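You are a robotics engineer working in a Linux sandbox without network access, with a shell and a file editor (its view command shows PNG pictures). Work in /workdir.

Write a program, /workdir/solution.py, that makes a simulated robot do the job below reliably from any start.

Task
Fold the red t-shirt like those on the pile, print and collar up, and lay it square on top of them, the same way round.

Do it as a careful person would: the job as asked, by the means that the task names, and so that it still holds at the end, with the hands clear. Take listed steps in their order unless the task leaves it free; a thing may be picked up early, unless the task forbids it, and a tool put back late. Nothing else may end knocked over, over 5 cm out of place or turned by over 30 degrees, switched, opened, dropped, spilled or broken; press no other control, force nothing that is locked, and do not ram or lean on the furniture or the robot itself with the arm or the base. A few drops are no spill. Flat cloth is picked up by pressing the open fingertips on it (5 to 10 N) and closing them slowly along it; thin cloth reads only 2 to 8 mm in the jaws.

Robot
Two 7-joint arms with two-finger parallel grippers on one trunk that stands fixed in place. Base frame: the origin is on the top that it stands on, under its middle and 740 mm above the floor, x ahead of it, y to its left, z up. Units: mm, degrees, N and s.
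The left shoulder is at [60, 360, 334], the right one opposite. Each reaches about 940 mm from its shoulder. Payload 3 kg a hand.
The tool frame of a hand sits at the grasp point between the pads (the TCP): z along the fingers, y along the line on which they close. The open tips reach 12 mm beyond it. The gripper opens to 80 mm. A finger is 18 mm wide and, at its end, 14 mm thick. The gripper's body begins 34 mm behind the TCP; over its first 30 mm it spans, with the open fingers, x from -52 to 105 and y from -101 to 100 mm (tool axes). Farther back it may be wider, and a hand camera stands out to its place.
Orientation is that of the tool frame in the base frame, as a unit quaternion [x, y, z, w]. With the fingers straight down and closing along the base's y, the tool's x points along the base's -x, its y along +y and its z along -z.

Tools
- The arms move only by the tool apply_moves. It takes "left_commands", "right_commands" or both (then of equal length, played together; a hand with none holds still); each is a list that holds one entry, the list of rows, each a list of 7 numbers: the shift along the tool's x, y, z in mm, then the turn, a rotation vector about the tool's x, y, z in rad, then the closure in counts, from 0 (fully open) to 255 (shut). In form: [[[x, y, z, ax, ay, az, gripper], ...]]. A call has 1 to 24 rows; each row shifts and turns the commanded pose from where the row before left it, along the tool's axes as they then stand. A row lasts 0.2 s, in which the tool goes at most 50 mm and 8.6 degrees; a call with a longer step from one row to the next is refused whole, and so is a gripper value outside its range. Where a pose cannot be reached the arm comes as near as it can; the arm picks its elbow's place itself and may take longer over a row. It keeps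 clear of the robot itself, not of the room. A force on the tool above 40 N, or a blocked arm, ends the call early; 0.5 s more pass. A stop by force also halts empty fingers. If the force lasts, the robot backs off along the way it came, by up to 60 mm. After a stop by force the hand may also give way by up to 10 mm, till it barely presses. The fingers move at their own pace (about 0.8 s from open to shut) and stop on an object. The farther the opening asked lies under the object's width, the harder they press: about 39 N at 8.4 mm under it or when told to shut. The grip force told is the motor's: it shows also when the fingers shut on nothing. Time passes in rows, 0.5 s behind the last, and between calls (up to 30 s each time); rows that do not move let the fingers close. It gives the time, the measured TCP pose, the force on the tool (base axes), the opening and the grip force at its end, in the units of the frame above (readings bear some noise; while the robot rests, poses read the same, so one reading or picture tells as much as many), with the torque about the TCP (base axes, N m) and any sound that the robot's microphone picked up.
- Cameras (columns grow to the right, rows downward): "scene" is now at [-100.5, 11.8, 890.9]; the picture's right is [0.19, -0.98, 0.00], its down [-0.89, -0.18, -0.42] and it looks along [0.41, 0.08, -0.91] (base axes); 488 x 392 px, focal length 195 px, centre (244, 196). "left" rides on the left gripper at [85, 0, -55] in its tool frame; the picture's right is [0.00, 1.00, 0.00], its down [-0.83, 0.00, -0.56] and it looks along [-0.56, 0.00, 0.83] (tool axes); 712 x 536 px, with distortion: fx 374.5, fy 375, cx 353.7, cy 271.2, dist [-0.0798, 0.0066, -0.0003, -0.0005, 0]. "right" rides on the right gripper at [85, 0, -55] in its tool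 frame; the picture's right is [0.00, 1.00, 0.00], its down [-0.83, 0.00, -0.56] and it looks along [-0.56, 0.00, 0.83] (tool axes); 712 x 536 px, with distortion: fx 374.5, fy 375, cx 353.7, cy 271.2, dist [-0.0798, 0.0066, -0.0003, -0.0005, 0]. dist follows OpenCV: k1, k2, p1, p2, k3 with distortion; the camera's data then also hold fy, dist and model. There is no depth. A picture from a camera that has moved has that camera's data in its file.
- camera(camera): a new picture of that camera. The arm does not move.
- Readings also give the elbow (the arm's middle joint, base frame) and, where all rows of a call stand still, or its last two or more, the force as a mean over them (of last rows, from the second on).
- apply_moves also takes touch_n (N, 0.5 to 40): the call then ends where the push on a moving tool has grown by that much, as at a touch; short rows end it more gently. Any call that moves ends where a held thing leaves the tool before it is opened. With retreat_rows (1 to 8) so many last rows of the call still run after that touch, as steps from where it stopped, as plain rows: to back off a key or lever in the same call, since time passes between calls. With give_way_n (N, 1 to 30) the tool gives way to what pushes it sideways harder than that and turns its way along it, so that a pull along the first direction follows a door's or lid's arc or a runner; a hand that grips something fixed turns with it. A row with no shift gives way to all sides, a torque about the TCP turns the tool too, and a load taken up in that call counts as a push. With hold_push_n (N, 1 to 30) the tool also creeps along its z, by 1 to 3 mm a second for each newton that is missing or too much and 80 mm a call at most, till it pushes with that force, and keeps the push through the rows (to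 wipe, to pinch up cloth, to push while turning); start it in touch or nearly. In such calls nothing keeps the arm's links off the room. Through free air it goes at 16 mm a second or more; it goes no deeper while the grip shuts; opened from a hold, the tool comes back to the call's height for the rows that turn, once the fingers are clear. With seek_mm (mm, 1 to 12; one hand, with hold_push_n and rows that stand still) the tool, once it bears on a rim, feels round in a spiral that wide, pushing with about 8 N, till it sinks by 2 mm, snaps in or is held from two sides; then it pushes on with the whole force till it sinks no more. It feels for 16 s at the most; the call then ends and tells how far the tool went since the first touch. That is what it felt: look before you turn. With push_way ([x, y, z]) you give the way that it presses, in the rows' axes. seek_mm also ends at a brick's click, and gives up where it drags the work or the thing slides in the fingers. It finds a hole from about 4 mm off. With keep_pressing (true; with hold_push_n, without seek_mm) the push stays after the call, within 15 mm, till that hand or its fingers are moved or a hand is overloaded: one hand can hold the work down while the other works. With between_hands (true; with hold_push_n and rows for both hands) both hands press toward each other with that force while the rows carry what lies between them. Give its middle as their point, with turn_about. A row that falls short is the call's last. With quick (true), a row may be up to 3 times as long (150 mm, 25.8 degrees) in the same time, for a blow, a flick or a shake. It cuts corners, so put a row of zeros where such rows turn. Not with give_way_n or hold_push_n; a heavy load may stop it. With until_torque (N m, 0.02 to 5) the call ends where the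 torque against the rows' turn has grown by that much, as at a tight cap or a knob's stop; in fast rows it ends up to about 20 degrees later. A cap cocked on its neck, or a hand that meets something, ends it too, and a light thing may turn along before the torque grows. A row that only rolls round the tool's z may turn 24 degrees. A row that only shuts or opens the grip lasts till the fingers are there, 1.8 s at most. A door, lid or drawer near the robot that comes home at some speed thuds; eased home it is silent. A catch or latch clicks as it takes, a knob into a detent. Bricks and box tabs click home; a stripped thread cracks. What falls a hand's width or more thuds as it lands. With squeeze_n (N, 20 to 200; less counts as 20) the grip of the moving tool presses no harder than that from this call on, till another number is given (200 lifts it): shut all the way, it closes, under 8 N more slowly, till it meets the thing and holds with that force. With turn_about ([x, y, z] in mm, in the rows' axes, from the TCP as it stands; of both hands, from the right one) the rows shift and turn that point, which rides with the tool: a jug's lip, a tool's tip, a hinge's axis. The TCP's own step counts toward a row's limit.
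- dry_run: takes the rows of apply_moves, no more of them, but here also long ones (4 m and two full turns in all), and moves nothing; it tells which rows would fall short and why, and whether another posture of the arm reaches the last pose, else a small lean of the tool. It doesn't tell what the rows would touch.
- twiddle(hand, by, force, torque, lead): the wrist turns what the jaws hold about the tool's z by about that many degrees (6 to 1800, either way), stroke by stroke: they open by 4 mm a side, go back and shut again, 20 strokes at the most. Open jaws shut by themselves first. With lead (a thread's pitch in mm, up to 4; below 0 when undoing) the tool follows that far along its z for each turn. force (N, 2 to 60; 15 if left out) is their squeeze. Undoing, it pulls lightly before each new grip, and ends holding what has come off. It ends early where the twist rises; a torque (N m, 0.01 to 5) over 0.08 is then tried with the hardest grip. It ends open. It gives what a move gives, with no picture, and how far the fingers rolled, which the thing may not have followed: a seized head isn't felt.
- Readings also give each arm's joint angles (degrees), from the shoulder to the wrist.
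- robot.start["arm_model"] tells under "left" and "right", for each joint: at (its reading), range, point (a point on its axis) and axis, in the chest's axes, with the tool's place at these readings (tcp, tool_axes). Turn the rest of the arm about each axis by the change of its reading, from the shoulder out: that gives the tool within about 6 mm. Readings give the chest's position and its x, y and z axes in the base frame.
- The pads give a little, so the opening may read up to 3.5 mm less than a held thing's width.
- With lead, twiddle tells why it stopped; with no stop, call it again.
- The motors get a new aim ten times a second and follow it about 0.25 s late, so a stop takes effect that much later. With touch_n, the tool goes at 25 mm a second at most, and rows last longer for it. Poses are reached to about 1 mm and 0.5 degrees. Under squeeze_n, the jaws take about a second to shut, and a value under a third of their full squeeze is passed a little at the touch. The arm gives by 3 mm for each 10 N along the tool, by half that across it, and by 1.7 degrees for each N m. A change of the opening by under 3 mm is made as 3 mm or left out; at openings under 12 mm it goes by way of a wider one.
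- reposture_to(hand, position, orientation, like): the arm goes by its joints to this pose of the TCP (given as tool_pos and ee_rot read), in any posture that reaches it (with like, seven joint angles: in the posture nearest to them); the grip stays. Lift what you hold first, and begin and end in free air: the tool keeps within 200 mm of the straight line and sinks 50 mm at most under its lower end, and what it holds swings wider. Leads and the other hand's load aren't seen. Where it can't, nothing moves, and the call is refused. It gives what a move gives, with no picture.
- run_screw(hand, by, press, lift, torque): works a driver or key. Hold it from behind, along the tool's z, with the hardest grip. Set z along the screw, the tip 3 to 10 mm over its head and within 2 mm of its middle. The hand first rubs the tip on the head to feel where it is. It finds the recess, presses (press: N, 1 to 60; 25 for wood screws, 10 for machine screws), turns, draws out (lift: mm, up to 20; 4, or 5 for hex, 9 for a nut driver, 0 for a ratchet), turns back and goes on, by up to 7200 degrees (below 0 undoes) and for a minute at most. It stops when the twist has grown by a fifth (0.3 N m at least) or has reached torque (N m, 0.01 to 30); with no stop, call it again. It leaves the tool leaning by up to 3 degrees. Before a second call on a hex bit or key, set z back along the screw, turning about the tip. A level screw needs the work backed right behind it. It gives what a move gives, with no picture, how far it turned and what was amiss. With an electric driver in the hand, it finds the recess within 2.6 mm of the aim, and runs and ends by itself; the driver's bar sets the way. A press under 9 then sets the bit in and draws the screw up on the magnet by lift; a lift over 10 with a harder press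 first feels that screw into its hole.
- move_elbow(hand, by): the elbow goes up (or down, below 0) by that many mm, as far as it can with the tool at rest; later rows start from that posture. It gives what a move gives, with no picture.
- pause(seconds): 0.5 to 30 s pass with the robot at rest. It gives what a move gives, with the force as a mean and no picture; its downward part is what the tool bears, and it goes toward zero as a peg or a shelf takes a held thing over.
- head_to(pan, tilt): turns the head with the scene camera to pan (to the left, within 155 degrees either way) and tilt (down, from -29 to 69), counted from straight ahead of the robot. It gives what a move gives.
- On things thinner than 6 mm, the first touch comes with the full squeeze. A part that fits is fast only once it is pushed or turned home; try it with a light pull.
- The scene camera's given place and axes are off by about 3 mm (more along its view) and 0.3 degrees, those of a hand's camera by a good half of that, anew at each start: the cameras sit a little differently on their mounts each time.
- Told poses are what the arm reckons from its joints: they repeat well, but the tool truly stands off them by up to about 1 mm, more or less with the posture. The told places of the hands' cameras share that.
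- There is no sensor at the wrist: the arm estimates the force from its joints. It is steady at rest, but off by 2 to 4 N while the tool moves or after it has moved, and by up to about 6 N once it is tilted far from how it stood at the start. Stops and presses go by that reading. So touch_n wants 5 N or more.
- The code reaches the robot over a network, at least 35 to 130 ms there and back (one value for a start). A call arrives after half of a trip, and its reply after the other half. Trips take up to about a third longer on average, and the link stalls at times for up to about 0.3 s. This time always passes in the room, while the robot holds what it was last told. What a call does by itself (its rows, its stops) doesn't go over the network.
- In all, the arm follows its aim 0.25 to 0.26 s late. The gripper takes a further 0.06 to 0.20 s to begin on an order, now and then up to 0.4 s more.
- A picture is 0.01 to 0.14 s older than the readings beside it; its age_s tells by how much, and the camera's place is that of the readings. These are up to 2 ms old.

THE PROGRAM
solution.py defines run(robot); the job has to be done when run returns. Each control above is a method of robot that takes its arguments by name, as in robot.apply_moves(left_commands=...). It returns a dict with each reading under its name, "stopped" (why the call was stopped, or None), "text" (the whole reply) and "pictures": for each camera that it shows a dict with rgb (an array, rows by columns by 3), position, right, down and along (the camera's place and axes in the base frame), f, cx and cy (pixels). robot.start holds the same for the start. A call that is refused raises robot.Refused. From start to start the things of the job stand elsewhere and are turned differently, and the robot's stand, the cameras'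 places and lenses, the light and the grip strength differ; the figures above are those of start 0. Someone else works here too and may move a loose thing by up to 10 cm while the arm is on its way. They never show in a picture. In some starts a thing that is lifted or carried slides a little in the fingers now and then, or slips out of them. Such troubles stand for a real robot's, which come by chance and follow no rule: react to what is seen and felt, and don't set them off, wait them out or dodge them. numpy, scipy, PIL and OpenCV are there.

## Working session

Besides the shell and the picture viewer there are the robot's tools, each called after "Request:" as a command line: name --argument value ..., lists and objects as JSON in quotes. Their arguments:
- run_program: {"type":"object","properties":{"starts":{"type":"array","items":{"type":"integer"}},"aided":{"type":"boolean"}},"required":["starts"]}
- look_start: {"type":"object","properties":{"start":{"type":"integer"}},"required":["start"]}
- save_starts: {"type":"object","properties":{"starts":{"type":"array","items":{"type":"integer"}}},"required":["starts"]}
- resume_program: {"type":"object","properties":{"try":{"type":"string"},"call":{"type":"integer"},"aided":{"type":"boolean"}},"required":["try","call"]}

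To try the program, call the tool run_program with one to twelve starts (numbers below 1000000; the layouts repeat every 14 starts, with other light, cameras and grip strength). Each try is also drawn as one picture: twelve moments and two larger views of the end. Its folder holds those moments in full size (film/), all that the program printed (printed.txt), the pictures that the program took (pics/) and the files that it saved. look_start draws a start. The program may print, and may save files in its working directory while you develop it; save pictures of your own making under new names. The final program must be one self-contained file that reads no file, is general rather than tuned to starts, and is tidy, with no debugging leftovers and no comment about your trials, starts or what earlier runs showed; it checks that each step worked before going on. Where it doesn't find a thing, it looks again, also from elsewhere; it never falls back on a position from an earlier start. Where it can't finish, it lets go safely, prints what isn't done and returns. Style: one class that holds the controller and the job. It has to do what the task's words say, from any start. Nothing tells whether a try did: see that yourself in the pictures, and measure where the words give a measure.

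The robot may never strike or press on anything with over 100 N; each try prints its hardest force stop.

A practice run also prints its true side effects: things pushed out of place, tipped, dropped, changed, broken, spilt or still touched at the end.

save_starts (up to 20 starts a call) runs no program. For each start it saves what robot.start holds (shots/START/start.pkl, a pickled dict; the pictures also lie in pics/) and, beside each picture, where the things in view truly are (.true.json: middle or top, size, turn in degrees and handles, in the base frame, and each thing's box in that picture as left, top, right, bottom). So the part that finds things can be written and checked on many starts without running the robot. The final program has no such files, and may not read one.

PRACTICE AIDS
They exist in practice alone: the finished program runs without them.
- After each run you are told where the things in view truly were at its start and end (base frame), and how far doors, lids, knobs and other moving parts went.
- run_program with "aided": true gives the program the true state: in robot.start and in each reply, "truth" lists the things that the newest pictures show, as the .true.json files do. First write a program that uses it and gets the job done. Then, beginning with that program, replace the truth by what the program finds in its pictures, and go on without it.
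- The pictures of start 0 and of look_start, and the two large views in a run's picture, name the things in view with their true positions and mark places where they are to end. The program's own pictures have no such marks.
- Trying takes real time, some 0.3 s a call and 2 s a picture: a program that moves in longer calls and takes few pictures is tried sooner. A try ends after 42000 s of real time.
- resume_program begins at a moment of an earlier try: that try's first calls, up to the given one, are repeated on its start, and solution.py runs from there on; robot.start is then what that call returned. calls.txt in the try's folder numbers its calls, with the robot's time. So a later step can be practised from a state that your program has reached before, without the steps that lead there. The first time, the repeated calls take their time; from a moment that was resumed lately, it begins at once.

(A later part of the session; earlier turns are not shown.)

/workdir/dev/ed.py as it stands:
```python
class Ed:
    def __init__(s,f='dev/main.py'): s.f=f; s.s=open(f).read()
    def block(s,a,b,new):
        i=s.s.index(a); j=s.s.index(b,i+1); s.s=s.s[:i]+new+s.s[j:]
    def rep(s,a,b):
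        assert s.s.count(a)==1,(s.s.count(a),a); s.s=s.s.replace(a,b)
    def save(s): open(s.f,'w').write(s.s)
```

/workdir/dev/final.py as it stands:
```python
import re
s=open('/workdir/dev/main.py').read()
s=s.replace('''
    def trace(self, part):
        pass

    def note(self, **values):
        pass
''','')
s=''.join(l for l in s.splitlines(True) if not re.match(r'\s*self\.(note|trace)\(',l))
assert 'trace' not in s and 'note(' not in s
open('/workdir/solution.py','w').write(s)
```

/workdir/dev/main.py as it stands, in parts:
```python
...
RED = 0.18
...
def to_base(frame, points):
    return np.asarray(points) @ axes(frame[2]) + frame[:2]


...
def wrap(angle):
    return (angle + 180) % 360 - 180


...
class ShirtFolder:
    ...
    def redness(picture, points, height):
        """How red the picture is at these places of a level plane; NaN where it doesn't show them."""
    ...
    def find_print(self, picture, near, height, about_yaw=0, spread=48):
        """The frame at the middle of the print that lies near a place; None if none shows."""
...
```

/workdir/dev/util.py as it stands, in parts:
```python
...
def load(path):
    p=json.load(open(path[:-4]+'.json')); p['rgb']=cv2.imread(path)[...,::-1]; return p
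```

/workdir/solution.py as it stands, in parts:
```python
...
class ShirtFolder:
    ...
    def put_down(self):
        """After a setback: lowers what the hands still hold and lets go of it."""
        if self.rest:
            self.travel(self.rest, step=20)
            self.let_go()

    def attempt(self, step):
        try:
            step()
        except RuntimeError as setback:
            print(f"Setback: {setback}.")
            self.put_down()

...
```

Request:
run_program --starts '[0,1,2,3,5,6,7,8,9]' --aided true

```text
start 0: the program ran to its end; ended at 163 s after 97 calls; force stops 0; side effects: none; picture: runs/037_start0/film.png
truly, at the start (base frame, mm): red t-shirt middle [326.0, 57.0, 2.0], its own corners (two of the hem, then the upper outer ends) [[576.0, -80.0, 2.0], [536.0, 250.0, 2.0], [182.0, 294.0, 3.0], [242.0, -207.0, 3.0]], the middle of its top edge [125.0, 33.0, 2.0], 100% lying open; folded red t-shirt middle [288.0, 529.0, 52.0], turned 76.0 degrees; folded red t-shirt middle [288.0, 542.0, 31.0], turned 77.0 degrees; folded red t-shirt middle [281.0, 536.0, 10.0], turned 74.0 degrees
truly, at the end (base frame, mm): red t-shirt middle [301.0, 525.0, 76.0], its own corners (two of the hem, then the upper outer ends) [[197.0, 511.0, 70.0], [215.0, 564.0, 72.0], [239.0, 490.0, 82.0], [279.0, 573.0, 71.0]], the middle of its top edge [200.0, 550.0, 65.0], 27% lying open; folded red t-shirt middle [289.0, 529.0, 52.0], turned 76.0 degrees; folded red t-shirt middle [288.0, 542.0, 31.0], turned 77.0 degrees; folded red t-shirt middle [281.0, 536.0, 10.0], turned 74.0 degrees

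start 1: the program ran to its end; ended at 171 s after 97 calls; force stops 0; side effects: none; picture: runs/037_start1/film.png
truly, at the start (base frame, mm): red t-shirt middle [312.0, -3.0, 2.0], its own corners (two of the hem, then the upper outer ends) [[565.0, -135.0, 2.0], [518.0, 195.0, 2.0], [163.0, 231.0, 2.0], [234.0, -269.0, 3.0]], the middle of its top edge [111.0, -31.0, 2.0], 100% lying open; folded red t-shirt middle [304.0, 461.0, 52.0], turned 77.0 degrees; folded red t-shirt middle [303.0, 475.0, 31.0], turned 78.0 degrees; folded red t-shirt middle [297.0, 468.0, 10.0], turned 76.0 degrees
truly, at the end (base frame, mm): red t-shirt middle [315.0, 455.0, 75.0], its own corners (two of the hem, then the upper outer ends) [[218.0, 463.0, 72.0], [242.0, 491.0, 79.0], [255.0, 411.0, 78.0], [264.0, 461.0, 68.0]], the middle of its top edge [206.0, 482.0, 64.0], 28% lying open; folded red t-shirt middle [304.0, 461.0, 52.0], turned 77.0 degrees; folded red t-shirt middle [303.0, 475.0, 31.0], turned 78.0 degrees; folded red t-shirt middle [297.0, 468.0, 10.0], turned 76.0 degrees

start 2: the program ran to its end; ended at 150 s after 84 calls; force stops 0; side effects: none; picture: runs/037_start2/film.png
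truly, at the start (base frame, mm): red t-shirt middle [282.0, -34.0, 2.0], its own corners (two of the hem, then the upper outer ends) [[530.0, -174.0, 2.0], [494.0, 157.0, 2.0], [141.0, 205.0, 3.0], [197.0, -296.0, 2.0]], the middle of its top edge [80.0, -56.0, 2.0], 100% lying open; folded red t-shirt middle [403.0, 420.0, 52.0], turned 114.0 degrees; folded red t-shirt middle [397.0, 430.0, 31.0], turned 115.0 degrees; folded red t-shirt middle [394.0, 420.0, 10.0], turned 113.0 degrees
truly, at the end (base frame, mm): red t-shirt middle [238.0, 603.0, 37.0], its own corners (two of the hem, then the upper outer ends) [[233.0, 544.0, 1.0], [243.0, 624.0, 3.0], [210.0, 558.0, 11.0], [275.0, 591.0, 7.0]], the middle of its top edge [208.0, 592.0, 2.0], 17% lying open; folded red t-shirt middle [403.0, 420.0, 52.0], turned 114.0 degrees; folded red t-shirt middle [397.0, 430.0, 31.0], turned 115.0 degrees; folded red t-shirt middle [394.0, 420.0, 10.0], turned 113.0 degrees

start 3: the program ran to its end; ended at 147 s after 84 calls; force stops 0; side effects: none; picture: runs/037_start3/film.png
truly, at the start (base frame, mm): red t-shirt middle [312.0, -2.0, 2.0], its own corners (two of the hem, then the upper outer ends) [[548.0, -162.0, 2.0], [538.0, 171.0, 2.0], [190.0, 247.0, 3.0], [205.0, -258.0, 3.0]], the middle of its top edge [109.0, -8.0, 2.0], 100% lying open; folded red t-shirt middle [315.0, 447.0, 52.0], turned 98.0 degrees
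truly, at the end (base frame, mm): red t-shirt middle [334.0, 465.0, 76.0], its own corners (two of the hem, then the upper outer ends) [[250.0, 434.0, 71.0], [245.0, 463.0, 72.0], [300.0, 406.0, 80.0], [271.0, 485.0, 82.0]], the middle of its top edge [233.0, 460.0, 64.0], 26% lying open; folded red t-shirt middle [315.0, 447.0, 52.0], turned 98.0 degrees; folded red t-shirt middle [309.0, 448.0, 31.0], turned 99.0 degrees; folded red t-shirt middle [304.0, 441.0, 10.0], turned 97.0 degrees

start 5: the program ran to its end; ended at 152 s after 83 calls; force stops 0; side effects: none; picture: runs/037_start5/film.png
truly, at the start (base frame, mm): red t-shirt middle [286.0, 2.0, 2.0], its own corners (two of the hem, then the upper outer ends) [[533.0, -141.0, 2.0], [500.0, 191.0, 2.0], [147.0, 242.0, 3.0], [196.0, -260.0, 3.0]], the middle of its top edge [84.0, -17.0, 2.0], 100% lying open; folded red t-shirt middle [324.0, 521.0, 52.0], turned 82.0 degrees; folded red t-shirt middle [322.0, 533.0, 31.0], turned 83.0 degrees; folded red t-shirt middle [316.0, 530.0, 10.0], turned 81.0 degrees
truly, at the end (base frame, mm): red t-shirt middle [344.0, 524.0, 76.0], its own corners (two of the hem, then the upper outer ends) [[245.0, 506.0, 65.0], [253.0, 564.0, 72.0], [285.0, 489.0, 82.0], [298.0, 529.0, 68.0]], the middle of its top edge [234.0, 539.0, 64.0], 26% lying open; folded red t-shirt middle [324.0, 521.0, 52.0], turned 82.0 degrees; folded red t-shirt middle [322.0, 533.0, 31.0], turned 83.0 degrees; folded red t-shirt middle [316.0, 530.0, 10.0], turned 81.0 degrees

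start 6: the program ran to its end; ended at 190 s after 103 calls; force stops 0; side effects: none; picture: runs/037_start6/film.png
truly, at the start (base frame, mm): red t-shirt middle [314.0, 23.0, 2.0], its own corners (two of the hem, then the upper outer ends) [[549.0, -139.0, 2.0], [542.0, 194.0, 2.0], [194.0, 273.0, 3.0], [205.0, -232.0, 3.0]], the middle of its top edge [111.0, 19.0, 2.0], 100% lying open; folded red t-shirt middle [371.0, 461.0, 52.0], turned 87.0 degrees; folded red t-shirt middle [367.0, 469.0, 31.0], turned 88.0 degrees; folded red t-shirt middle [362.0, 465.0, 10.0], turned 86.0 degrees
truly, at the end (base frame, mm): red t-shirt middle [383.0, 462.0, 75.0], its own corners (two of the hem, then the upper outer ends) [[289.0, 454.0, 71.0], [297.0, 480.0, 78.0], [334.0, 414.0, 79.0], [334.0, 475.0, 73.0]], the middle of its top edge [275.0, 484.0, 64.0], 27% lying open; folded red t-shirt middle [371.0, 461.0, 52.0], turned 87.0 degrees; folded red t-shirt middle [367.0, 469.0, 31.0], turned 88.0 degrees; folded red t-shirt middle [362.0, 465.0, 10.0], turned 86.0 degrees

start 7: the program ran to its end; ended at 177 s after 100 calls; force stops 0; side effects: none; picture: runs/037_start7/film.png
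truly, at the start (base frame, mm): red t-shirt middle [272.0, 2.0, 2.0], its own corners (two of the hem, then the upper outer ends) [[499.0, -170.0, 2.0], [507.0, 163.0, 2.0], [163.0, 257.0, 3.0], [152.0, -247.0, 3.0]], the middle of its top edge [69.0, 7.0, 2.0], 100% lying open; folded red t-shirt middle [376.0, 391.0, 52.0], turned 64.0 degrees; folded red t-shirt middle [378.0, 395.0, 31.0], turned 65.0 degrees; folded red t-shirt middle [371.0, 391.0, 10.0], turned 63.0 degrees
truly, at the end (base frame, mm): red t-shirt middle [384.0, 384.0, 75.0], its own corners (two of the hem, then the upper outer ends) [[289.0, 390.0, 72.0], [328.0, 479.0, 81.0], [324.0, 354.0, 80.0], [329.0, 409.0, 69.0]], the middle of its top edge [287.0, 443.0, 65.0], 28% lying open; folded red t-shirt middle [376.0, 391.0, 52.0], turned 64.0 degrees; folded red t-shirt middle [378.0, 395.0, 31.0], turned 65.0 degrees; folded red t-shirt middle [371.0, 391.0, 10.0], turned 63.0 degrees

start 8: the program ran to its end; ended at 155 s after 89 calls; force stops 0; side effects: none; picture: runs/037_start8/film.png
truly, at the start (base frame, mm): red t-shirt middle [289.0, -25.0, 2.0], its own corners (two of the hem, then the upper outer ends) [[523.0, -188.0, 2.0], [518.0, 145.0, 2.0], [170.0, 225.0, 3.0], [178.0, -279.0, 3.0]], the middle of its top edge [86.0, -28.0, 2.0], 100% lying open; folded red t-shirt middle [337.0, 457.0, 52.0], turned 82.0 degrees; folded red t-shirt middle [335.0, 469.0, 31.0], turned 83.0 degrees; folded red t-shirt middle [329.0, 466.0, 10.0], turned 80.0 degrees
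truly, at the end (base frame, mm): red t-shirt middle [348.0, 458.0, 75.0], its own corners (two of the hem, then the upper outer ends) [[259.0, 453.0, 71.0], [268.0, 498.0, 73.0], [301.0, 415.0, 77.0], [308.0, 472.0, 75.0]], the middle of its top edge [235.0, 476.0, 64.0], 28% lying open; folded red t-shirt middle [337.0, 457.0, 52.0], turned 82.0 degrees; folded red t-shirt middle [335.0, 469.0, 31.0], turned 83.0 degrees; folded red t-shirt middle [329.0, 466.0, 10.0], turned 80.0 degrees

start 9: the program ran to its end; ended at 162 s after 90 calls; force stops 0; side effects: none; picture: runs/037_start9/film.png
truly, at the start (base frame, mm): red t-shirt middle [276.0, -40.0, 2.0], its own corners (two of the hem, then the upper outer ends) [[548.0, -128.0, 2.0], [446.0, 189.0, 2.0], [92.0, 166.0, 2.0], [244.0, -315.0, 3.0]], the middle of its top edge [83.0, -102.0, 2.0], 100% lying open; folded red t-shirt middle [364.0, 357.0, 52.0], turned 99.0 degrees; folded red t-shirt middle [358.0, 358.0, 31.0], turned 100.0 degrees; folded red t-shirt middle [353.0, 351.0, 10.0], turned 97.0 degrees
truly, at the end (base frame, mm): red t-shirt middle [370.0, 356.0, 79.0], its own corners (two of the hem, then the upper outer ends) [[298.0, 288.0, 71.0], [295.0, 361.0, 81.0], [323.0, 294.0, 92.0], [315.0, 381.0, 82.0]], the middle of its top edge [266.0, 339.0, 64.0], 27% lying open; folded red t-shirt middle [364.0, 357.0, 52.0], turned 99.0 degrees; folded red t-shirt middle [358.0, 358.0, 31.0], turned 100.0 degrees; folded red t-shirt middle [353.0, 351.0, 10.0], turned 97.0 degrees
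```

```bash
cd /workdir; python3 dev/final.py; for n in 0 1 2 3 5 6 7 8 9; do echo "$n: $(cat runs/037_start$n/printed.txt | grep -E 'misfits|Done|Not done|Setback' | sed 's/design=.*//; s/NOTE misfits=//; s/Not done.*Reason/ND/' | tr -s ' ' | tr '\n' ' ' | cut -c1-400)"; done; for n in 2 3 5; do echo $n; sed -n '/lift_by_middle/,$p' runs/037_start$n/printed.txt | grep NOTE; done; python3 dev/ev.py 037 | cut -c5-
```

```text
0:  [ 3.4 154.1 161.4]  [ 4.3 151.5 159.1] Setback: injected.  [ 8. 148.2 154.4]  [147. 8.5 154.1]  [165.5 165.5 10.6] Done: the folded shirt lies 8 mm and 2 degrees off the pile, with 9 mm overhang. 
1:  [ 3. 155.3 162.1]  [ 3.3 155.1 161.2]  [155.1 6. 157. ] Setback: injected.  [154. 7.9 154.9]  [167.7 164. 11.6] Done: the folded shirt lies 4 mm and 0 degrees off the pile, with 10 mm overhang. 
2:  [ 3.4 151. 159.4]  [ 5. 154. 158.3]  [153.9 5.8 154.8]  [164.1 159.3 8.8] ND: the print doesn't show smooth on top. 
3:  [ 2.4 157. 163.3]  [ 3.2 156.4 161.6]  [149.9 7.9 158.3]  [167.6 162.2 11.5] Done: the folded shirt lies 12 mm and 2 degrees off the pile, with 10 mm overhang. 
5:  [ 3.1 154.2 160.2]  [ 4.7 153.8 158.8]  [153.6 5.9 152.5]  [165.8 158.1 10.8] Done: the folded shirt lies 10 mm and 2 degrees off the pile, with 11 mm overhang. 
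6:  [ 3.6 152.5 159.4]  [ 3.9 149.8 157.6]  [150.9 7.3 153.4]  [165.2 161. 9.6] Setback: injected.  [165.6 162. 13.5] Done: the folded shirt lies 12 mm and 6 degrees off the pile, with 14 mm overhang. 
7:  [ 3. 153.9 160.2]  [ 3.7 151.6 159. ]  [160.5 8.2 154.2]  [164.7 161.5 11.7] Setback: injected.  [164.6 161.7 11.1] Done: the folded shirt lies 7 mm and 3 degrees off the pile, with 11 mm overhang. 
8:  [ 3.1 151.7 158.7] Setback: the shirt was moved.  [ 3.9 152.3 158.5]  [ 5.5 151.4 156.4]  [152.1 8.9 151.2]  [164. 162.4 11.7] Done: the folded shirt lies 10 mm and 0 degrees off the pile, with 9 mm overhang. 
9:  [ 3.2 153.2 159.4]  [ 4.2 152.1 157.5]  [153.7 8.2 154.4]  [165.8 161.9 12.9] Setback: the shirt was moved.  [166.5 163.1 15.6] Done: the folded shirt lies 11 mm and 0 degrees off the pile, with 12 mm overhang. 
2
  NOTE astray=[0. 0. 0. 0.]
  NOTE astray=[11137.5 10539.   9776.2  9009. ]
  NOTE score=1.0 design=[337.  602.4  -8. ]
  NOTE score=0.24 design=[266.1 602.5  -9. ]
3
  NOTE astray=[153.   0.   0.   0.]
  NOTE astray=[6126.8 5058.  3773.2 2711.2]
  NOTE score=0.64 design=[357.  457.9   9. ]
  NOTE score=0.67 design=[356.4 469.7   6.5]
  NOTE off=[ 1.3 11.8] yaw=-2.5 lo=[-113.  -101.7] hi=[119.   93.6]
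5
  NOTE astray=[20.2  0.   0.   0. ]
  NOTE astray=[6921.  6648.8 6311.2 5971.5]
  NOTE score=0.67 design=[363.4 513.   -7. ]
  NOTE score=0.62 design=[362.7 523.4  -5. ]
  NOTE off=[-1.9 10.2] yaw=2.0 lo=[-114.5  -96.2] hi=[121.8 100.9]
start0 corners [[112,83,70],[-92,95,72],[-82,-95,81],[108,-84,70]] hem [[-85,-40],[-80,16]] neck [-91,-1] mid [13,-1] top 97 0.27
start1 corners [[116,83,77],[-100,82,80],[-83,-102,61],[109,-86,77]] hem [[-84,-17],[-67,15]] neck [-100,-2] mid [12,-3] top 96 0.28
start2 corners [[24,288,9],[-79,335,75],[-180,196,2],[-36,154,25]] hem [[-105,182],[-63,251]] neck [-108,236] mid [-76,234] top 109 0.17
start3 corners [[122,-59,79],[120,101,75],[-89,101,77],[-72,-81,80]] hem [[-66,-4],[-67,26]] neck [-79,24] mid [21,15] top 99 0.26
start5 corners [[118,88,75],[-90,98,79],[-76,-90,75],[114,-71,77]] hem [[-76,-26],[-76,33]] neck [-92,5] mid [19,6] top 96 0.26
start6 corners [[116,82,67],[-87,106,74],[-80,-97,65],[103,-83,75]] hem [[-82,-11],[-75,15]] neck [-97,18] mid [12,2] top 98 0.27
start7 corners [[111,83,71],[-96,90,95],[-90,-100,78],[111,-85,80]] hem [[-78,-39],[-82,58]] neck [-103,8] mid [10,-3] top 99 0.28
start8 corners [[106,88,76],[-104,92,76],[-86,-94,65],[112,-81,80]] hem [[-77,-15],[-74,31]] neck [-104,5] mid [11,3] top 97 0.28
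start9 corners [[104,-76,80],[103,82,76],[-105,85,77],[-89,-97,73]] hem [[-76,-58],[-68,15]] neck [-100,-2] mid [6,-2] top 104 0.27
```

View /tmp/e.png

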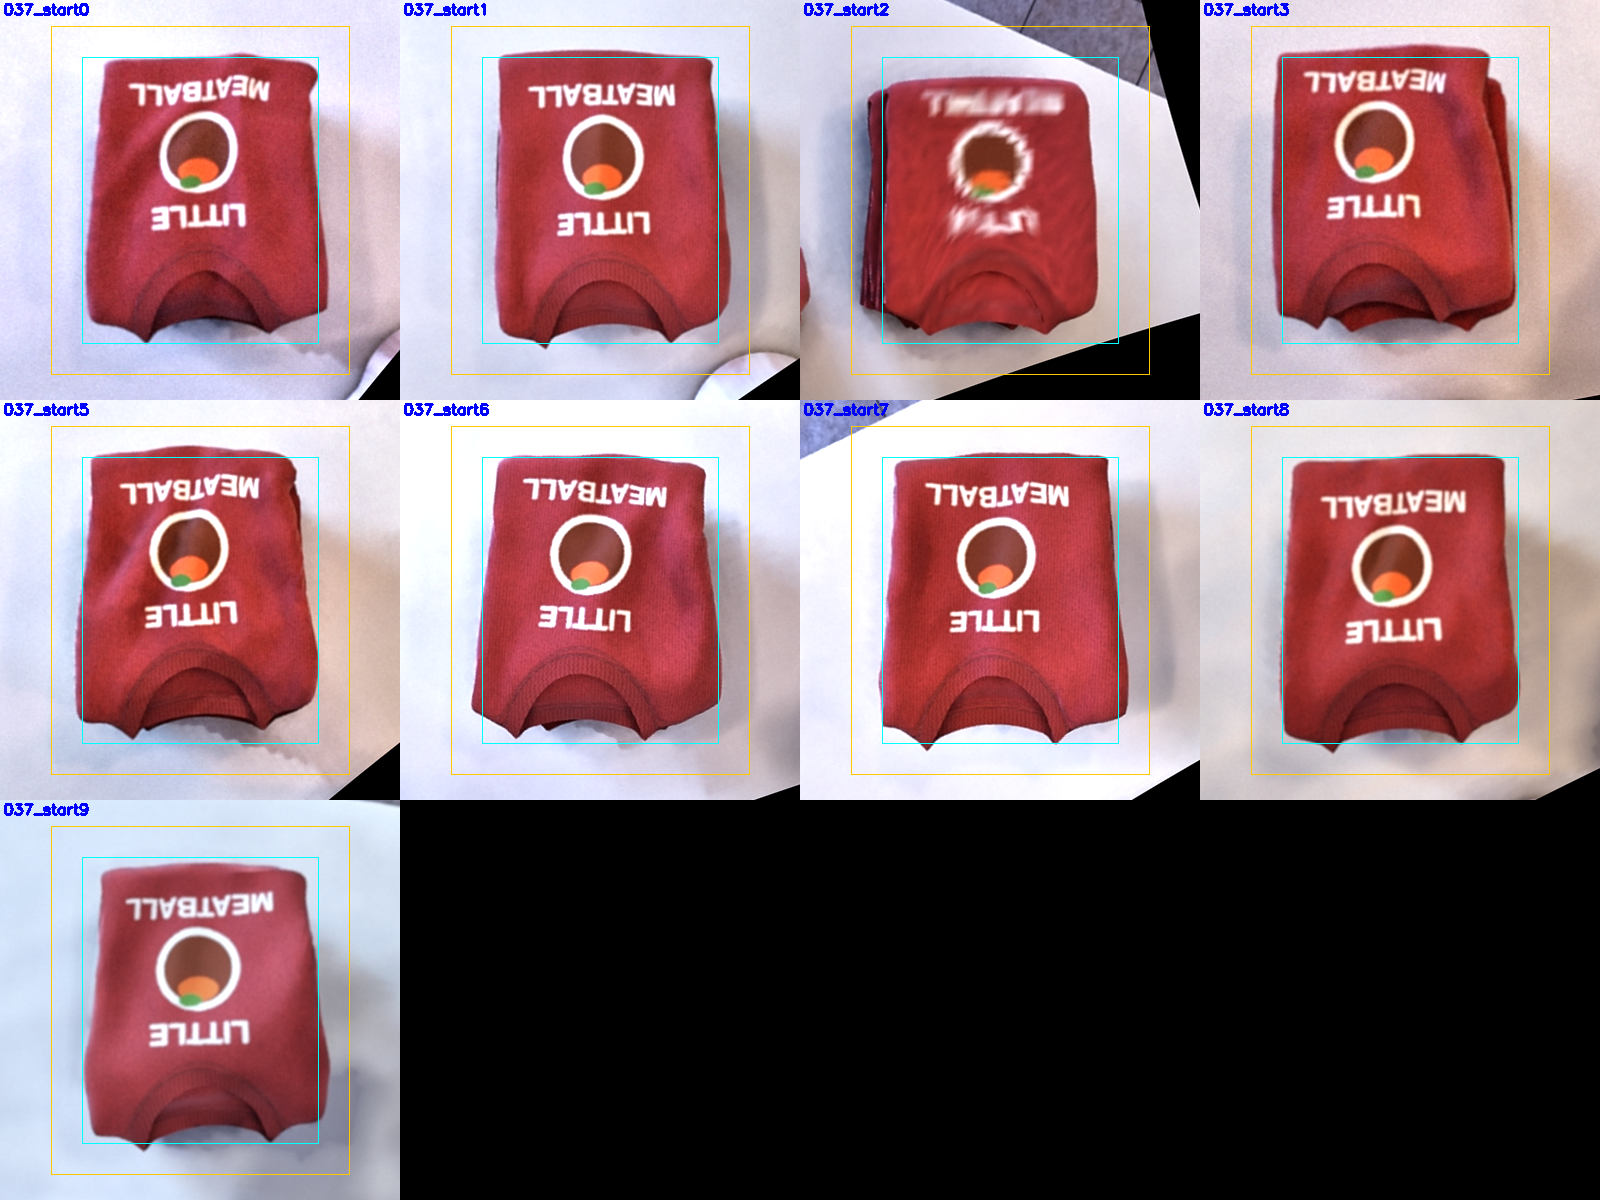

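```bash
cd /workdir; cp dev/main.py dev/main_037.py; python3 - <<'E'
import sys; sys.path.insert(0,'dev')
from ed import Ed
e=Ed()
e.block('''        margin = (np.array(cells.shape[:2])''','''            best = np.unravel_index''','''        margin = (np.array(cells.shape[:2]) - self.design.shape) / 2
        wanted = ndimage.gaussian_laplace(self.design, 2)
        energy = np.sum(wanted ** 2)

        def match(yaw):
            frame = np.append(near, wrap(yaw))
            seen = np.nan_to_num(self.redness(picture, to_base(frame, cells), height))
            seen = ndimage.gaussian_laplace(np.clip(seen, 0, 2 * RED), 2)
            contrast = cv2.matchTemplate(seen ** 2, np.ones_like(wanted), cv2.TM_CCORR) / energy
            contrast = np.sqrt(np.maximum(contrast, 0.05))      # so that a blank area can't match
            scores = cv2.matchTemplate(seen, wanted, cv2.TM_CCORR) / energy / contrast
''')
e.save()
E
cat > /tmp/t.py <<'E'
import sys,glob,gzip,pickle,time; sys.path.insert(0,'dev')
from util import *
import main, main_037
from multiprocessing import Pool
cv2.setNumThreads(1)
def one(d):
    st=pickle.load(gzip.open(sorted(glob.glob(d+'/**/state_*.pkl',recursive=True),key=lambda f:int(f.split('_')[-1][:-4]))[-1]))
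    out=d[5:]
    for m in (main_037,main):
        s=m.ShirtFolder.__new__(m.ShirtFolder); vars(s).update(st); N=[]; s.note=lambda **v:N.append(v)
        L=lambda c,k:dict(load(sorted(glob.glob(d+f'/pics/*{c}.png'))[k]),camera=c)
        s.find_print(L('right',-1),s.shirt_patch['centre'],6)
        s.find_print(L('left',-2),s.pile[:2],s.pile_top,spread=180)
        s.find_print(L('left',-1),s.pile[:2],s.pile_top+30,s.pile[2])
        s.find_print(L('scene',-1),m.to_base(s.pile,s.pile_design_at)*(m is main)+s.pile[:2]*(m is not main)+[-50,60],s.pile_top,s.pile[2]+10)
        out+=' | '+' '.join(f"{n['score']:.2f}" for n in N)+' '+str(np.round(N[3]['design']-N[1]['design']).astype(int))
        if m is main: out+=' d'+str([round(float(np.abs(a['design']-b['design']).max()),1) for a,b in zip(N[:3],N0)])
        N0=N
    return out
for r in Pool(4).map(one,sorted(glob.glob('runs/037_*')+glob.glob('runs/024_*'))): print(r)
E
python3 /tmp/t.py
```

```text
024_start168 | 0.74 0.77 0.80 0.60 [4 9 0] | 0.74 0.77 0.80 0.59 [4 8 0] d[0.0, 0.0, 0.0]
024_start169 | 0.81 0.71 0.79 0.55 [ 3 -1  2] | 0.81 0.71 0.79 0.55 [ 3 -2  1] d[0.0, 0.0, 0.0]
024_start170 | 0.80 0.78 0.80 0.83 [-158  141  -38] | 0.80 0.78 0.80 0.61 [4 3 2] d[0.0, 0.0, 0.0]
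024_start171 | 0.75 0.75 0.75 0.73 [2 4 2] | 0.75 0.75 0.75 0.73 [2 5 1] d[0.0, 0.0, 0.0]
024_start172 | 0.72 0.72 0.64 0.67 [-1  5  1] | 0.72 0.72 0.64 0.67 [-1  5  0] d[0.0, 0.0, 0.0]
024_start173 | 0.85 0.76 0.59 0.69 [0 8 1] | 0.85 0.76 0.59 0.68 [0 8 1] d[0.0, 0.0, 0.0]
024_start174 | 0.77 0.75 0.80 0.66 [3 5 0] | 0.77 0.75 0.79 0.66 [3 5 0] d[0.0, 0.0, 0.0]
024_start176 | 0.83 0.76 0.86 0.56 [ 3 10  1] | 0.83 0.75 0.86 0.56 [ 2 10  2] d[0.0, 0.0, 0.0]
024_start177 | 0.72 0.76 0.80 0.73 [ 3 14  0] | 0.72 0.75 0.79 0.73 [ 3 15  0] d[0.0, 0.0, 0.0]
024_start178 | 0.80 0.77 0.76 0.70 [-2  7  0] | 0.80 0.77 0.76 0.69 [-2  7  1] d[0.0, 0.0, 0.0]
024_start179 | 0.64 0.71 0.83 0.60 [12 -1  0] | 0.64 0.71 0.83 0.60 [12 -1  1] d[0.0, 0.0, 0.0]
024_start180 | 0.85 0.81 0.77 0.69 [13  6  2] | 0.85 0.81 0.77 0.68 [12  7  1] d[0.0, 0.0, 0.0]
037_start0 | 0.84 0.77 0.54 0.71 [ 8 13  1] | 0.84 0.76 0.54 0.71 [ 8 13  1] d[0.0, 0.0, 0.0]
037_start1 | 0.75 0.79 0.73 0.72 [ 8 -3  0] | 0.75 0.79 0.73 0.71 [ 8 -2  0] d[0.0, 0.0, 0.0]
037_start2 | 0.83 0.81 0.44 1.00 [-48 171  -5] | 0.82 0.80 0.44 0.75 [ 7 11  0] d[0.0, 0.0, 0.0]
037_start3 | 0.85 0.73 0.65 0.64 [ 6 16  0] | 0.84 0.73 0.65 0.64 [ 6 16  0] d[0.0, 0.0, 0.0]
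037_start5 | 0.86 0.78 0.62 0.67 [6 4 0] | 0.86 0.78 0.61 0.67 [7 4 0] d[0.0, 0.0, 0.0]
037_start6 | 0.87 0.78 0.78 0.70 [2 8 1] | 0.87 0.78 0.78 0.70 [2 7 1] d[0.0, 0.0, 0.0]
037_start7 | 0.73 0.78 0.62 0.63 [5 4 1] | 0.73 0.78 0.62 0.63 [6 5 2] d[0.0, 0.0, 0.0]
037_start8 | 0.77 0.82 0.70 0.76 [ 8 13  1] | 0.77 0.81 0.70 0.76 [ 9 13  2] d[0.0, 0.0, 0.0]
037_start9 | 0.88 0.76 0.85 0.74 [3 9 2] | 0.88 0.75 0.85 0.73 [ 3 10  1] d[0.0, 0.0, 0.0]
```

```bash
cd /workdir; python3 - <<'E'
import sys; sys.path.insert(0,'dev')
from ed import Ed
e=Ed()
e.rep('''            design = self.find_print(picture, self.pile[:2], self.pile_top, self.pile[2])
''','''            near = to_base(self.pile, self.pile_design_at)
            design = self.find_print(picture, near, self.pile_top, self.pile[2])
''')
e.rep('''    def attempt(self, step):
        try:
            step()
        except RuntimeError as setback:
            print(f"Setback: {setback}.")
            self.put_down()

''','')
e.rep('''    def fold_and_stack(self):
''','''    def attempt(self, step):
        try:
            step()
        except RuntimeError as setback:
            print(f"Setback: {setback}.")
            self.put_down()

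    def fold_and_stack(self):
''')
e.save()
E
python3 dev/final.py; python3 dev/mock.py | tail -2; awk 'length>110' solution.py; grep -n "#" solution.py | grep -v -- "-----" | cut -c1-130 | tail -14; wc -l solution.py; cp solution.py dev/final_038.py
```

```text
Done: the folded shirt lies 8 mm and 2 degrees off the pile, with 14 mm overhang.
40:CARRY_SPLAY = 27                            # and by so many as they carry
41:LAY_END = (-11, 2)                          # where they let go, from the middle of the pile's edge
42:LAY_TURN = 1.2                              # degrees by which the cloth lands askew of the hands
44:# Seeing
110:        self.rest = None        # while the hands are on cloth: the poses in which to let go of it
112:        self.shirt = None       # frame at the middle of the hem
114:        self.outline = None     # of the flat shirt, in its frame
115:        self.design = None      # map of the print
116:        self.design_at = None   # the print's middle in the shirt's frame
117:        self.pile = None        # frame at the middle of the pile's top
120:        self.pile_top = 50      # a guess till it is measured
174:            # The arms may stall as they avoid each other; they then go on from where they are.
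212:            # Opened while they still press, the fingers spread the cloth flat again.
352:            contrast = np.sqrt(np.maximum(contrast, 0.05))      # so that a blank area can't match
687 solution.py
```

Request:
run_program --starts '[1409,1410,1411,1412,1413,1414,1415,1416,1417,1418,1419,1421]'

```text
start 1409: the program ran to its end; ended at 154 s after 90 calls; force stops 1, the hardest at 55 N; side effects: none; picture: runs/038_start1409/film.png
truly, at the start (base frame, mm): red t-shirt middle [276.0, -40.0, 2.0], its own corners (two of the hem, then the upper outer ends) [[548.0, -128.0, 2.0], [446.0, 189.0, 2.0], [92.0, 166.0, 2.0], [244.0, -315.0, 3.0]], the middle of its top edge [83.0, -102.0, 2.0], 100% lying open; folded red t-shirt middle [364.0, 357.0, 52.0], turned 99.0 degrees; folded red t-shirt middle [358.0, 358.0, 31.0], turned 100.0 degrees; folded red t-shirt middle [353.0, 351.0, 10.0], turned 97.0 degrees
truly, at the end (base frame, mm): red t-shirt middle [375.0, 356.0, 76.0], its own corners (two of the hem, then the upper outer ends) [[283.0, 308.0, 69.0], [286.0, 365.0, 71.0], [341.0, 301.0, 80.0], [337.0, 342.0, 74.0]], the middle of its top edge [259.0, 349.0, 65.0], 28% lying open; folded red t-shirt middle [364.0, 357.0, 52.0], turned 99.0 degrees; folded red t-shirt middle [358.0, 358.0, 31.0], turned 100.0 degrees; folded red t-shirt middle [353.0, 351.0, 10.0], turned 97.0 degrees
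Setback: stopped in row 2 (left hand): the force on the tool passed its limit at 55 N (the readings are from after the stop); the commanded pose is now the measured one.
Done: the folded shirt lies 9 mm and 4 degrees off the pile, with 10 mm overhang.

start 1410: the program ran to its end; ended at 144 s after 83 calls; force stops 0; side effects: none; picture: runs/038_start1410/film.png
truly, at the start (base frame, mm): red t-shirt middle [288.0, -27.0, 2.0], its own corners (two of the hem, then the upper outer ends) [[558.0, -118.0, 2.0], [461.0, 200.0, 2.0], [105.0, 181.0, 3.0], [253.0, -302.0, 3.0]], the middle of its top edge [94.0, -86.0, 2.0], 100% lying open; folded red t-shirt middle [327.0, 459.0, 52.0], turned 61.0 degrees; folded red t-shirt middle [329.0, 463.0, 31.0], turned 62.0 degrees; folded red t-shirt middle [322.0, 460.0, 10.0], turned 59.0 degrees
truly, at the end (base frame, mm): red t-shirt middle [334.0, 457.0, 76.0], its own corners (two of the hem, then the upper outer ends) [[246.0, 490.0, 73.0], [270.0, 500.0, 84.0], [258.0, 454.0, 83.0], [307.0, 469.0, 75.0]], the middle of its top edge [248.0, 517.0, 64.0], 28% lying open; folded red t-shirt middle [327.0, 459.0, 52.0], turned 61.0 degrees; folded red t-shirt middle [329.0, 463.0, 31.0], turned 62.0 degrees; folded red t-shirt middle [322.0, 460.0, 10.0], turned 59.0 degrees
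Done: the folded shirt lies 8 mm and 3 degrees off the pile, with 13 mm overhang.

start 1411: the program ran to its end; ended at 144 s after 80 calls; force stops 0; side effects: none; picture: runs/038_start1411/film.png
truly, at the start (base frame, mm): red t-shirt middle [322.0, -65.0, 2.0], its own corners (two of the hem, then the upper outer ends) [[576.0, -194.0, 2.0], [525.0, 135.0, 2.0], [170.0, 167.0, 3.0], [248.0, -332.0, 3.0]], the middle of its top edge [122.0, -96.0, 2.0], 100% lying open; folded red t-shirt middle [438.0, 259.0, 52.0], turned 87.0 degrees; folded red t-shirt middle [435.0, 268.0, 31.0], turned 88.0 degrees; folded red t-shirt middle [430.0, 264.0, 10.0], turned 86.0 degrees
truly, at the end (base frame, mm): red t-shirt middle [450.0, 251.0, 77.0], its own corners (two of the hem, then the upper outer ends) [[364.0, 220.0, 70.0], [378.0, 265.0, 83.0], [409.0, 200.0, 86.0], [404.0, 264.0, 76.0]], the middle of its top edge [344.0, 257.0, 64.0], 28% lying open; folded red t-shirt middle [438.0, 259.0, 52.0], turned 87.0 degrees; folded red t-shirt middle [435.0, 268.0, 31.0], turned 88.0 degrees; folded red t-shirt middle [430.0, 264.0, 10.0], turned 86.0 degrees
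Done: the folded shirt lies 7 mm and 2 degrees off the pile, with 19 mm overhang.

start 1412: the program ran to its end; ended at 142 s after 79 calls; force stops 0; side effects: none; picture: runs/038_start1412/film.png
truly, at the start (base frame, mm): red t-shirt middle [280.0, -14.0, 2.0], its own corners (two of the hem, then the upper outer ends) [[549.0, -108.0, 2.0], [455.0, 211.0, 2.0], [98.0, 196.0, 2.0], [242.0, -288.0, 3.0]], the middle of its top edge [86.0, -71.0, 2.0], 100% lying open; folded red t-shirt middle [367.0, 382.0, 52.0], turned 123.0 degrees; folded red t-shirt middle [361.0, 390.0, 31.0], turned 124.0 degrees; folded red t-shirt middle [360.0, 382.0, 10.0], turned 121.0 degrees
truly, at the end (base frame, mm): red t-shirt middle [375.0, 390.0, 74.0], its own corners (two of the hem, then the upper outer ends) [[313.0, 325.0, 74.0], [298.0, 355.0, 79.0], [362.0, 323.0, 77.0], [332.0, 364.0, 68.0]], the middle of its top edge [270.0, 341.0, 64.0], 29% lying open; folded red t-shirt middle [367.0, 382.0, 52.0], turned 123.0 degrees; folded red t-shirt middle [361.0, 390.0, 31.0], turned 124.0 degrees; folded red t-shirt middle [360.0, 382.0, 10.0], turned 121.0 degrees
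Done: the folded shirt lies 16 mm and 5 degrees off the pile, with 15 mm overhang.

start 1413: the program ran to its end; ended at 143 s after 83 calls; force stops 0; side effects: none; picture: runs/038_start1413/film.png
truly, at the start (base frame, mm): red t-shirt middle [302.0, -14.0, 2.0], its own corners (two of the hem, then the upper outer ends) [[531.0, -183.0, 2.0], [535.0, 150.0, 2.0], [190.0, 240.0, 3.0], [186.0, -264.0, 2.0]], the middle of its top edge [99.0, -11.0, 2.0], 100% lying open; folded red t-shirt middle [383.0, 417.0, 52.0], turned 87.0 degrees; folded red t-shirt middle [379.0, 426.0, 31.0], turned 88.0 degrees; folded red t-shirt middle [374.0, 422.0, 10.0], turned 85.0 degrees
truly, at the end (base frame, mm): red t-shirt middle [390.0, 421.0, 77.0], its own corners (two of the hem, then the upper outer ends) [[306.0, 401.0, 72.0], [312.0, 444.0, 79.0], [336.0, 385.0, 82.0], [341.0, 427.0, 78.0]], the middle of its top edge [284.0, 444.0, 64.0], 27% lying open; folded red t-shirt middle [383.0, 417.0, 52.0], turned 87.0 degrees; folded red t-shirt middle [379.0, 426.0, 31.0], turned 88.0 degrees; folded red t-shirt middle [374.0, 422.0, 10.0], turned 85.0 degrees
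Done: the folded shirt lies 15 mm and 6 degrees off the pile, with 20 mm overhang.

start 1414: the program ran to its end; ended at 153 s after 83 calls; force stops 0; side effects: none; picture: runs/038_start1414/film.png
truly, at the start (base frame, mm): red t-shirt middle [326.0, 57.0, 2.0], its own corners (two of the hem, then the upper outer ends) [[576.0, -80.0, 2.0], [536.0, 250.0, 2.0], [182.0, 294.0, 3.0], [242.0, -207.0, 3.0]], the middle of its top edge [125.0, 33.0, 2.0], 100% lying open; folded red t-shirt middle [289.0, 529.0, 52.0], turned 76.0 degrees; folded red t-shirt middle [288.0, 542.0, 31.0], turned 77.0 degrees; folded red t-shirt middle [281.0, 536.0, 10.0], turned 74.0 degrees
truly, at the end (base frame, mm): red t-shirt middle [302.0, 526.0, 75.0], its own corners (two of the hem, then the upper outer ends) [[210.0, 534.0, 70.0], [224.0, 570.0, 78.0], [248.0, 489.0, 77.0], [251.0, 541.0, 72.0]], the middle of its top edge [193.0, 562.0, 64.0], 28% lying open; folded red t-shirt middle [289.0, 529.0, 52.0], turned 76.0 degrees; folded red t-shirt middle [288.0, 542.0, 31.0], turned 77.0 degrees; folded red t-shirt middle [281.0, 536.0, 10.0], turned 74.0 degrees
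Done: the folded shirt lies 6 mm and 2 degrees off the pile, with 12 mm overhang.

start 1415: the program ran to its end; ended at 150 s after 83 calls; force stops 0; side effects: none; picture: runs/038_start1415/film.png
truly, at the start (base frame, mm): red t-shirt middle [312.0, -3.0, 2.0], its own corners (two of the hem, then the upper outer ends) [[565.0, -135.0, 2.0], [518.0, 195.0, 2.0], [163.0, 231.0, 2.0], [234.0, -269.0, 3.0]], the middle of its top edge [111.0, -31.0, 2.0], 100% lying open; folded red t-shirt middle [304.0, 461.0, 52.0], turned 77.0 degrees; folded red t-shirt middle [303.0, 475.0, 31.0], turned 78.0 degrees; folded red t-shirt middle [297.0, 468.0, 10.0], turned 76.0 degrees
truly, at the end (base frame, mm): red t-shirt middle [313.0, 457.0, 75.0], its own corners (two of the hem, then the upper outer ends) [[225.0, 464.0, 71.0], [244.0, 510.0, 80.0], [244.0, 430.0, 84.0], [266.0, 461.0, 67.0]], the middle of its top edge [203.0, 486.0, 64.0], 28% lying open; folded red t-shirt middle [304.0, 461.0, 52.0], turned 77.0 degrees; folded red t-shirt middle [303.0, 475.0, 31.0], turned 78.0 degrees; folded red t-shirt middle [297.0, 468.0, 10.0], turned 76.0 degrees
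Done: the folded shirt lies 8 mm and 2 degrees off the pile, with 8 mm overhang.

start 1416: the program ran to its end; ended at 142 s after 83 calls; force stops 0; side effects: none; picture: runs/038_start1416/film.png
truly, at the start (base frame, mm): red t-shirt middle [282.0, -34.0, 2.0], its own corners (two of the hem, then the upper outer ends) [[530.0, -174.0, 2.0], [494.0, 157.0, 2.0], [141.0, 205.0, 3.0], [197.0, -296.0, 2.0]], the middle of its top edge [80.0, -56.0, 2.0], 100% lying open; folded red t-shirt middle [403.0, 420.0, 52.0], turned 114.0 degrees; folded red t-shirt middle [397.0, 430.0, 31.0], turned 115.0 degrees; folded red t-shirt middle [394.0, 420.0, 10.0], turned 113.0 degrees
truly, at the end (base frame, mm): red t-shirt middle [413.0, 423.0, 76.0], its own corners (two of the hem, then the upper outer ends) [[345.0, 378.0, 71.0], [331.0, 415.0, 71.0], [396.0, 355.0, 81.0], [377.0, 409.0, 77.0]], the middle of its top edge [301.0, 386.0, 64.0], 28% lying open; folded red t-shirt middle [403.0, 420.0, 52.0], turned 114.0 degrees; folded red t-shirt middle [397.0, 430.0, 31.0], turned 115.0 degrees; folded red t-shirt middle [394.0, 420.0, 10.0], turned 113.0 degrees
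Done: the folded shirt lies 14 mm and 4 degrees off the pile, with 9 mm overhang.

start 1417: the program ran to its end; ended at 149 s after 83 calls; force stops 0; side effects: none; picture: runs/038_start1417/film.png
truly, at the start (base frame, mm): red t-shirt middle [312.0, -2.0, 2.0], its own corners (two of the hem, then the upper outer ends) [[548.0, -162.0, 2.0], [538.0, 171.0, 2.0], [190.0, 247.0, 3.0], [205.0, -258.0, 3.0]], the middle of its top edge [109.0, -8.0, 2.0], 100% lying open; folded red t-shirt middle [315.0, 447.0, 52.0], turned 98.0 degrees; folded red t-shirt middle [309.0, 448.0, 31.0], turned 99.0 degrees; folded red t-shirt middle [304.0, 441.0, 10.0], turned 97.0 degrees
truly, at the end (base frame, mm): red t-shirt middle [326.0, 447.0, 80.0], its own corners (two of the hem, then the upper outer ends) [[239.0, 400.0, 64.0], [255.0, 455.0, 83.0], [294.0, 382.0, 96.0], [277.0, 437.0, 68.0]], the middle of its top edge [217.0, 444.0, 64.0], 26% lying open; folded red t-shirt middle [315.0, 447.0, 52.0], turned 98.0 degrees; folded red t-shirt middle [309.0, 448.0, 31.0], turned 99.0 degrees; folded red t-shirt middle [304.0, 441.0, 10.0], turned 97.0 degrees
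Done: the folded shirt lies 12 mm and 4 degrees off the pile, with 6 mm overhang.

start 1418: the program ran to its end; ended at 146 s after 83 calls; force stops 0; side effects: none; picture: runs/038_start1418/film.png
truly, at the start (base frame, mm): red t-shirt middle [279.0, 17.0, 2.0], its own corners (two of the hem, then the upper outer ends) [[547.0, -81.0, 2.0], [458.0, 240.0, 2.0], [101.0, 230.0, 3.0], [236.0, -256.0, 3.0]], the middle of its top edge [84.0, -37.0, 2.0], 100% lying open; folded red t-shirt middle [292.0, 472.0, 52.0], turned 122.0 degrees; folded red t-shirt middle [287.0, 480.0, 31.0], turned 123.0 degrees; folded red t-shirt middle [285.0, 472.0, 10.0], turned 120.0 degrees
truly, at the end (base frame, mm): red t-shirt middle [301.0, 474.0, 77.0], its own corners (two of the hem, then the upper outer ends) [[247.0, 407.0, 65.0], [229.0, 448.0, 77.0], [275.0, 405.0, 85.0], [262.0, 462.0, 87.0]], the middle of its top edge [203.0, 415.0, 64.0], 29% lying open; folded red t-shirt middle [292.0, 472.0, 52.0], turned 122.0 degrees; folded red t-shirt middle [287.0, 480.0, 31.0], turned 123.0 degrees; folded red t-shirt middle [285.0, 472.0, 10.0], turned 120.0 degrees
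Done: the folded shirt lies 14 mm and 0 degrees off the pile, with 9 mm overhang.

start 1419: the program ran to its end; ended at 151 s after 83 calls; force stops 0; side effects: none; picture: runs/038_start1419/film.png
truly, at the start (base frame, mm): red t-shirt middle [286.0, 2.0, 2.0], its own corners (two of the hem, then the upper outer ends) [[533.0, -141.0, 2.0], [500.0, 191.0, 2.0], [147.0, 242.0, 3.0], [196.0, -260.0, 3.0]], the middle of its top edge [84.0, -17.0, 2.0], 100% lying open; folded red t-shirt middle [324.0, 521.0, 52.0], turned 82.0 degrees; folded red t-shirt middle [322.0, 533.0, 31.0], turned 83.0 degrees; folded red t-shirt middle [316.0, 530.0, 10.0], turned 81.0 degrees
truly, at the end (base frame, mm): red t-shirt middle [339.0, 516.0, 76.0], its own corners (two of the hem, then the upper outer ends) [[244.0, 509.0, 72.0], [261.0, 541.0, 77.0], [288.0, 475.0, 76.0], [298.0, 532.0, 75.0]], the middle of its top edge [234.0, 531.0, 64.0], 27% lying open; folded red t-shirt middle [324.0, 521.0, 52.0], turned 82.0 degrees; folded red t-shirt middle [322.0, 533.0, 31.0], turned 83.0 degrees; folded red t-shirt middle [316.0, 530.0, 10.0], turned 81.0 degrees
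Done: the folded shirt lies 8 mm and 5 degrees off the pile, with 12 mm overhang.

start 1421: the program ran to its end; ended at 138 s after 81 calls; force stops 0; side effects: none; picture: runs/038_start1421/film.png
truly, at the start (base frame, mm): red t-shirt middle [272.0, 2.0, 2.0], its own corners (two of the hem, then the upper outer ends) [[499.0, -170.0, 2.0], [507.0, 163.0, 2.0], [163.0, 257.0, 3.0], [152.0, -247.0, 3.0]], the middle of its top edge [69.0, 7.0, 2.0], 100% lying open; folded red t-shirt middle [376.0, 391.0, 52.0], turned 64.0 degrees; folded red t-shirt middle [378.0, 395.0, 31.0], turned 65.0 degrees; folded red t-shirt middle [371.0, 391.0, 10.0], turned 63.0 degrees
truly, at the end (base frame, mm): red t-shirt middle [388.0, 378.0, 77.0], its own corners (two of the hem, then the upper outer ends) [[293.0, 400.0, 70.0], [326.0, 439.0, 72.0], [329.0, 348.0, 79.0], [364.0, 407.0, 67.0]], the middle of its top edge [288.0, 424.0, 64.0], 26% lying open; folded red t-shirt middle [376.0, 391.0, 52.0], turned 64.0 degrees; folded red t-shirt middle [378.0, 395.0, 31.0], turned 65.0 degrees; folded red t-shirt middle [371.0, 391.0, 10.0], turned 63.0 degrees
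Done: the folded shirt lies 6 mm and 0 degrees off the pile, with 10 mm overhang.
```

```bash
cd /workdir; python3 dev/ev.py 038; sed -n 15,34p runs/038_start1409/calls.txt | tr '\n' ';'
```

```text
15 28.6 s camera;16 31.4 s apply_moves;17 32.4 s apply_moves;18 34.8 s apply_moves;19 35.5 s apply_moves;20 36.7 s apply_moves;21 39.8 s apply_moves;22 42.0 s reposture_to;23 43.0 s reposture_to;24 43.0 s camera;25 47.1 s apply_moves;26 47.2 s camera;27 49.4 s apply_moves;28 50.4 s apply_moves;29 52.0 s apply_moves;30 54.5 s apply_moves;31 57.7 s apply_moves;32 58.8 s apply_moves;33 60.2 s apply_moves;34 63.4 s apply_moves;
```

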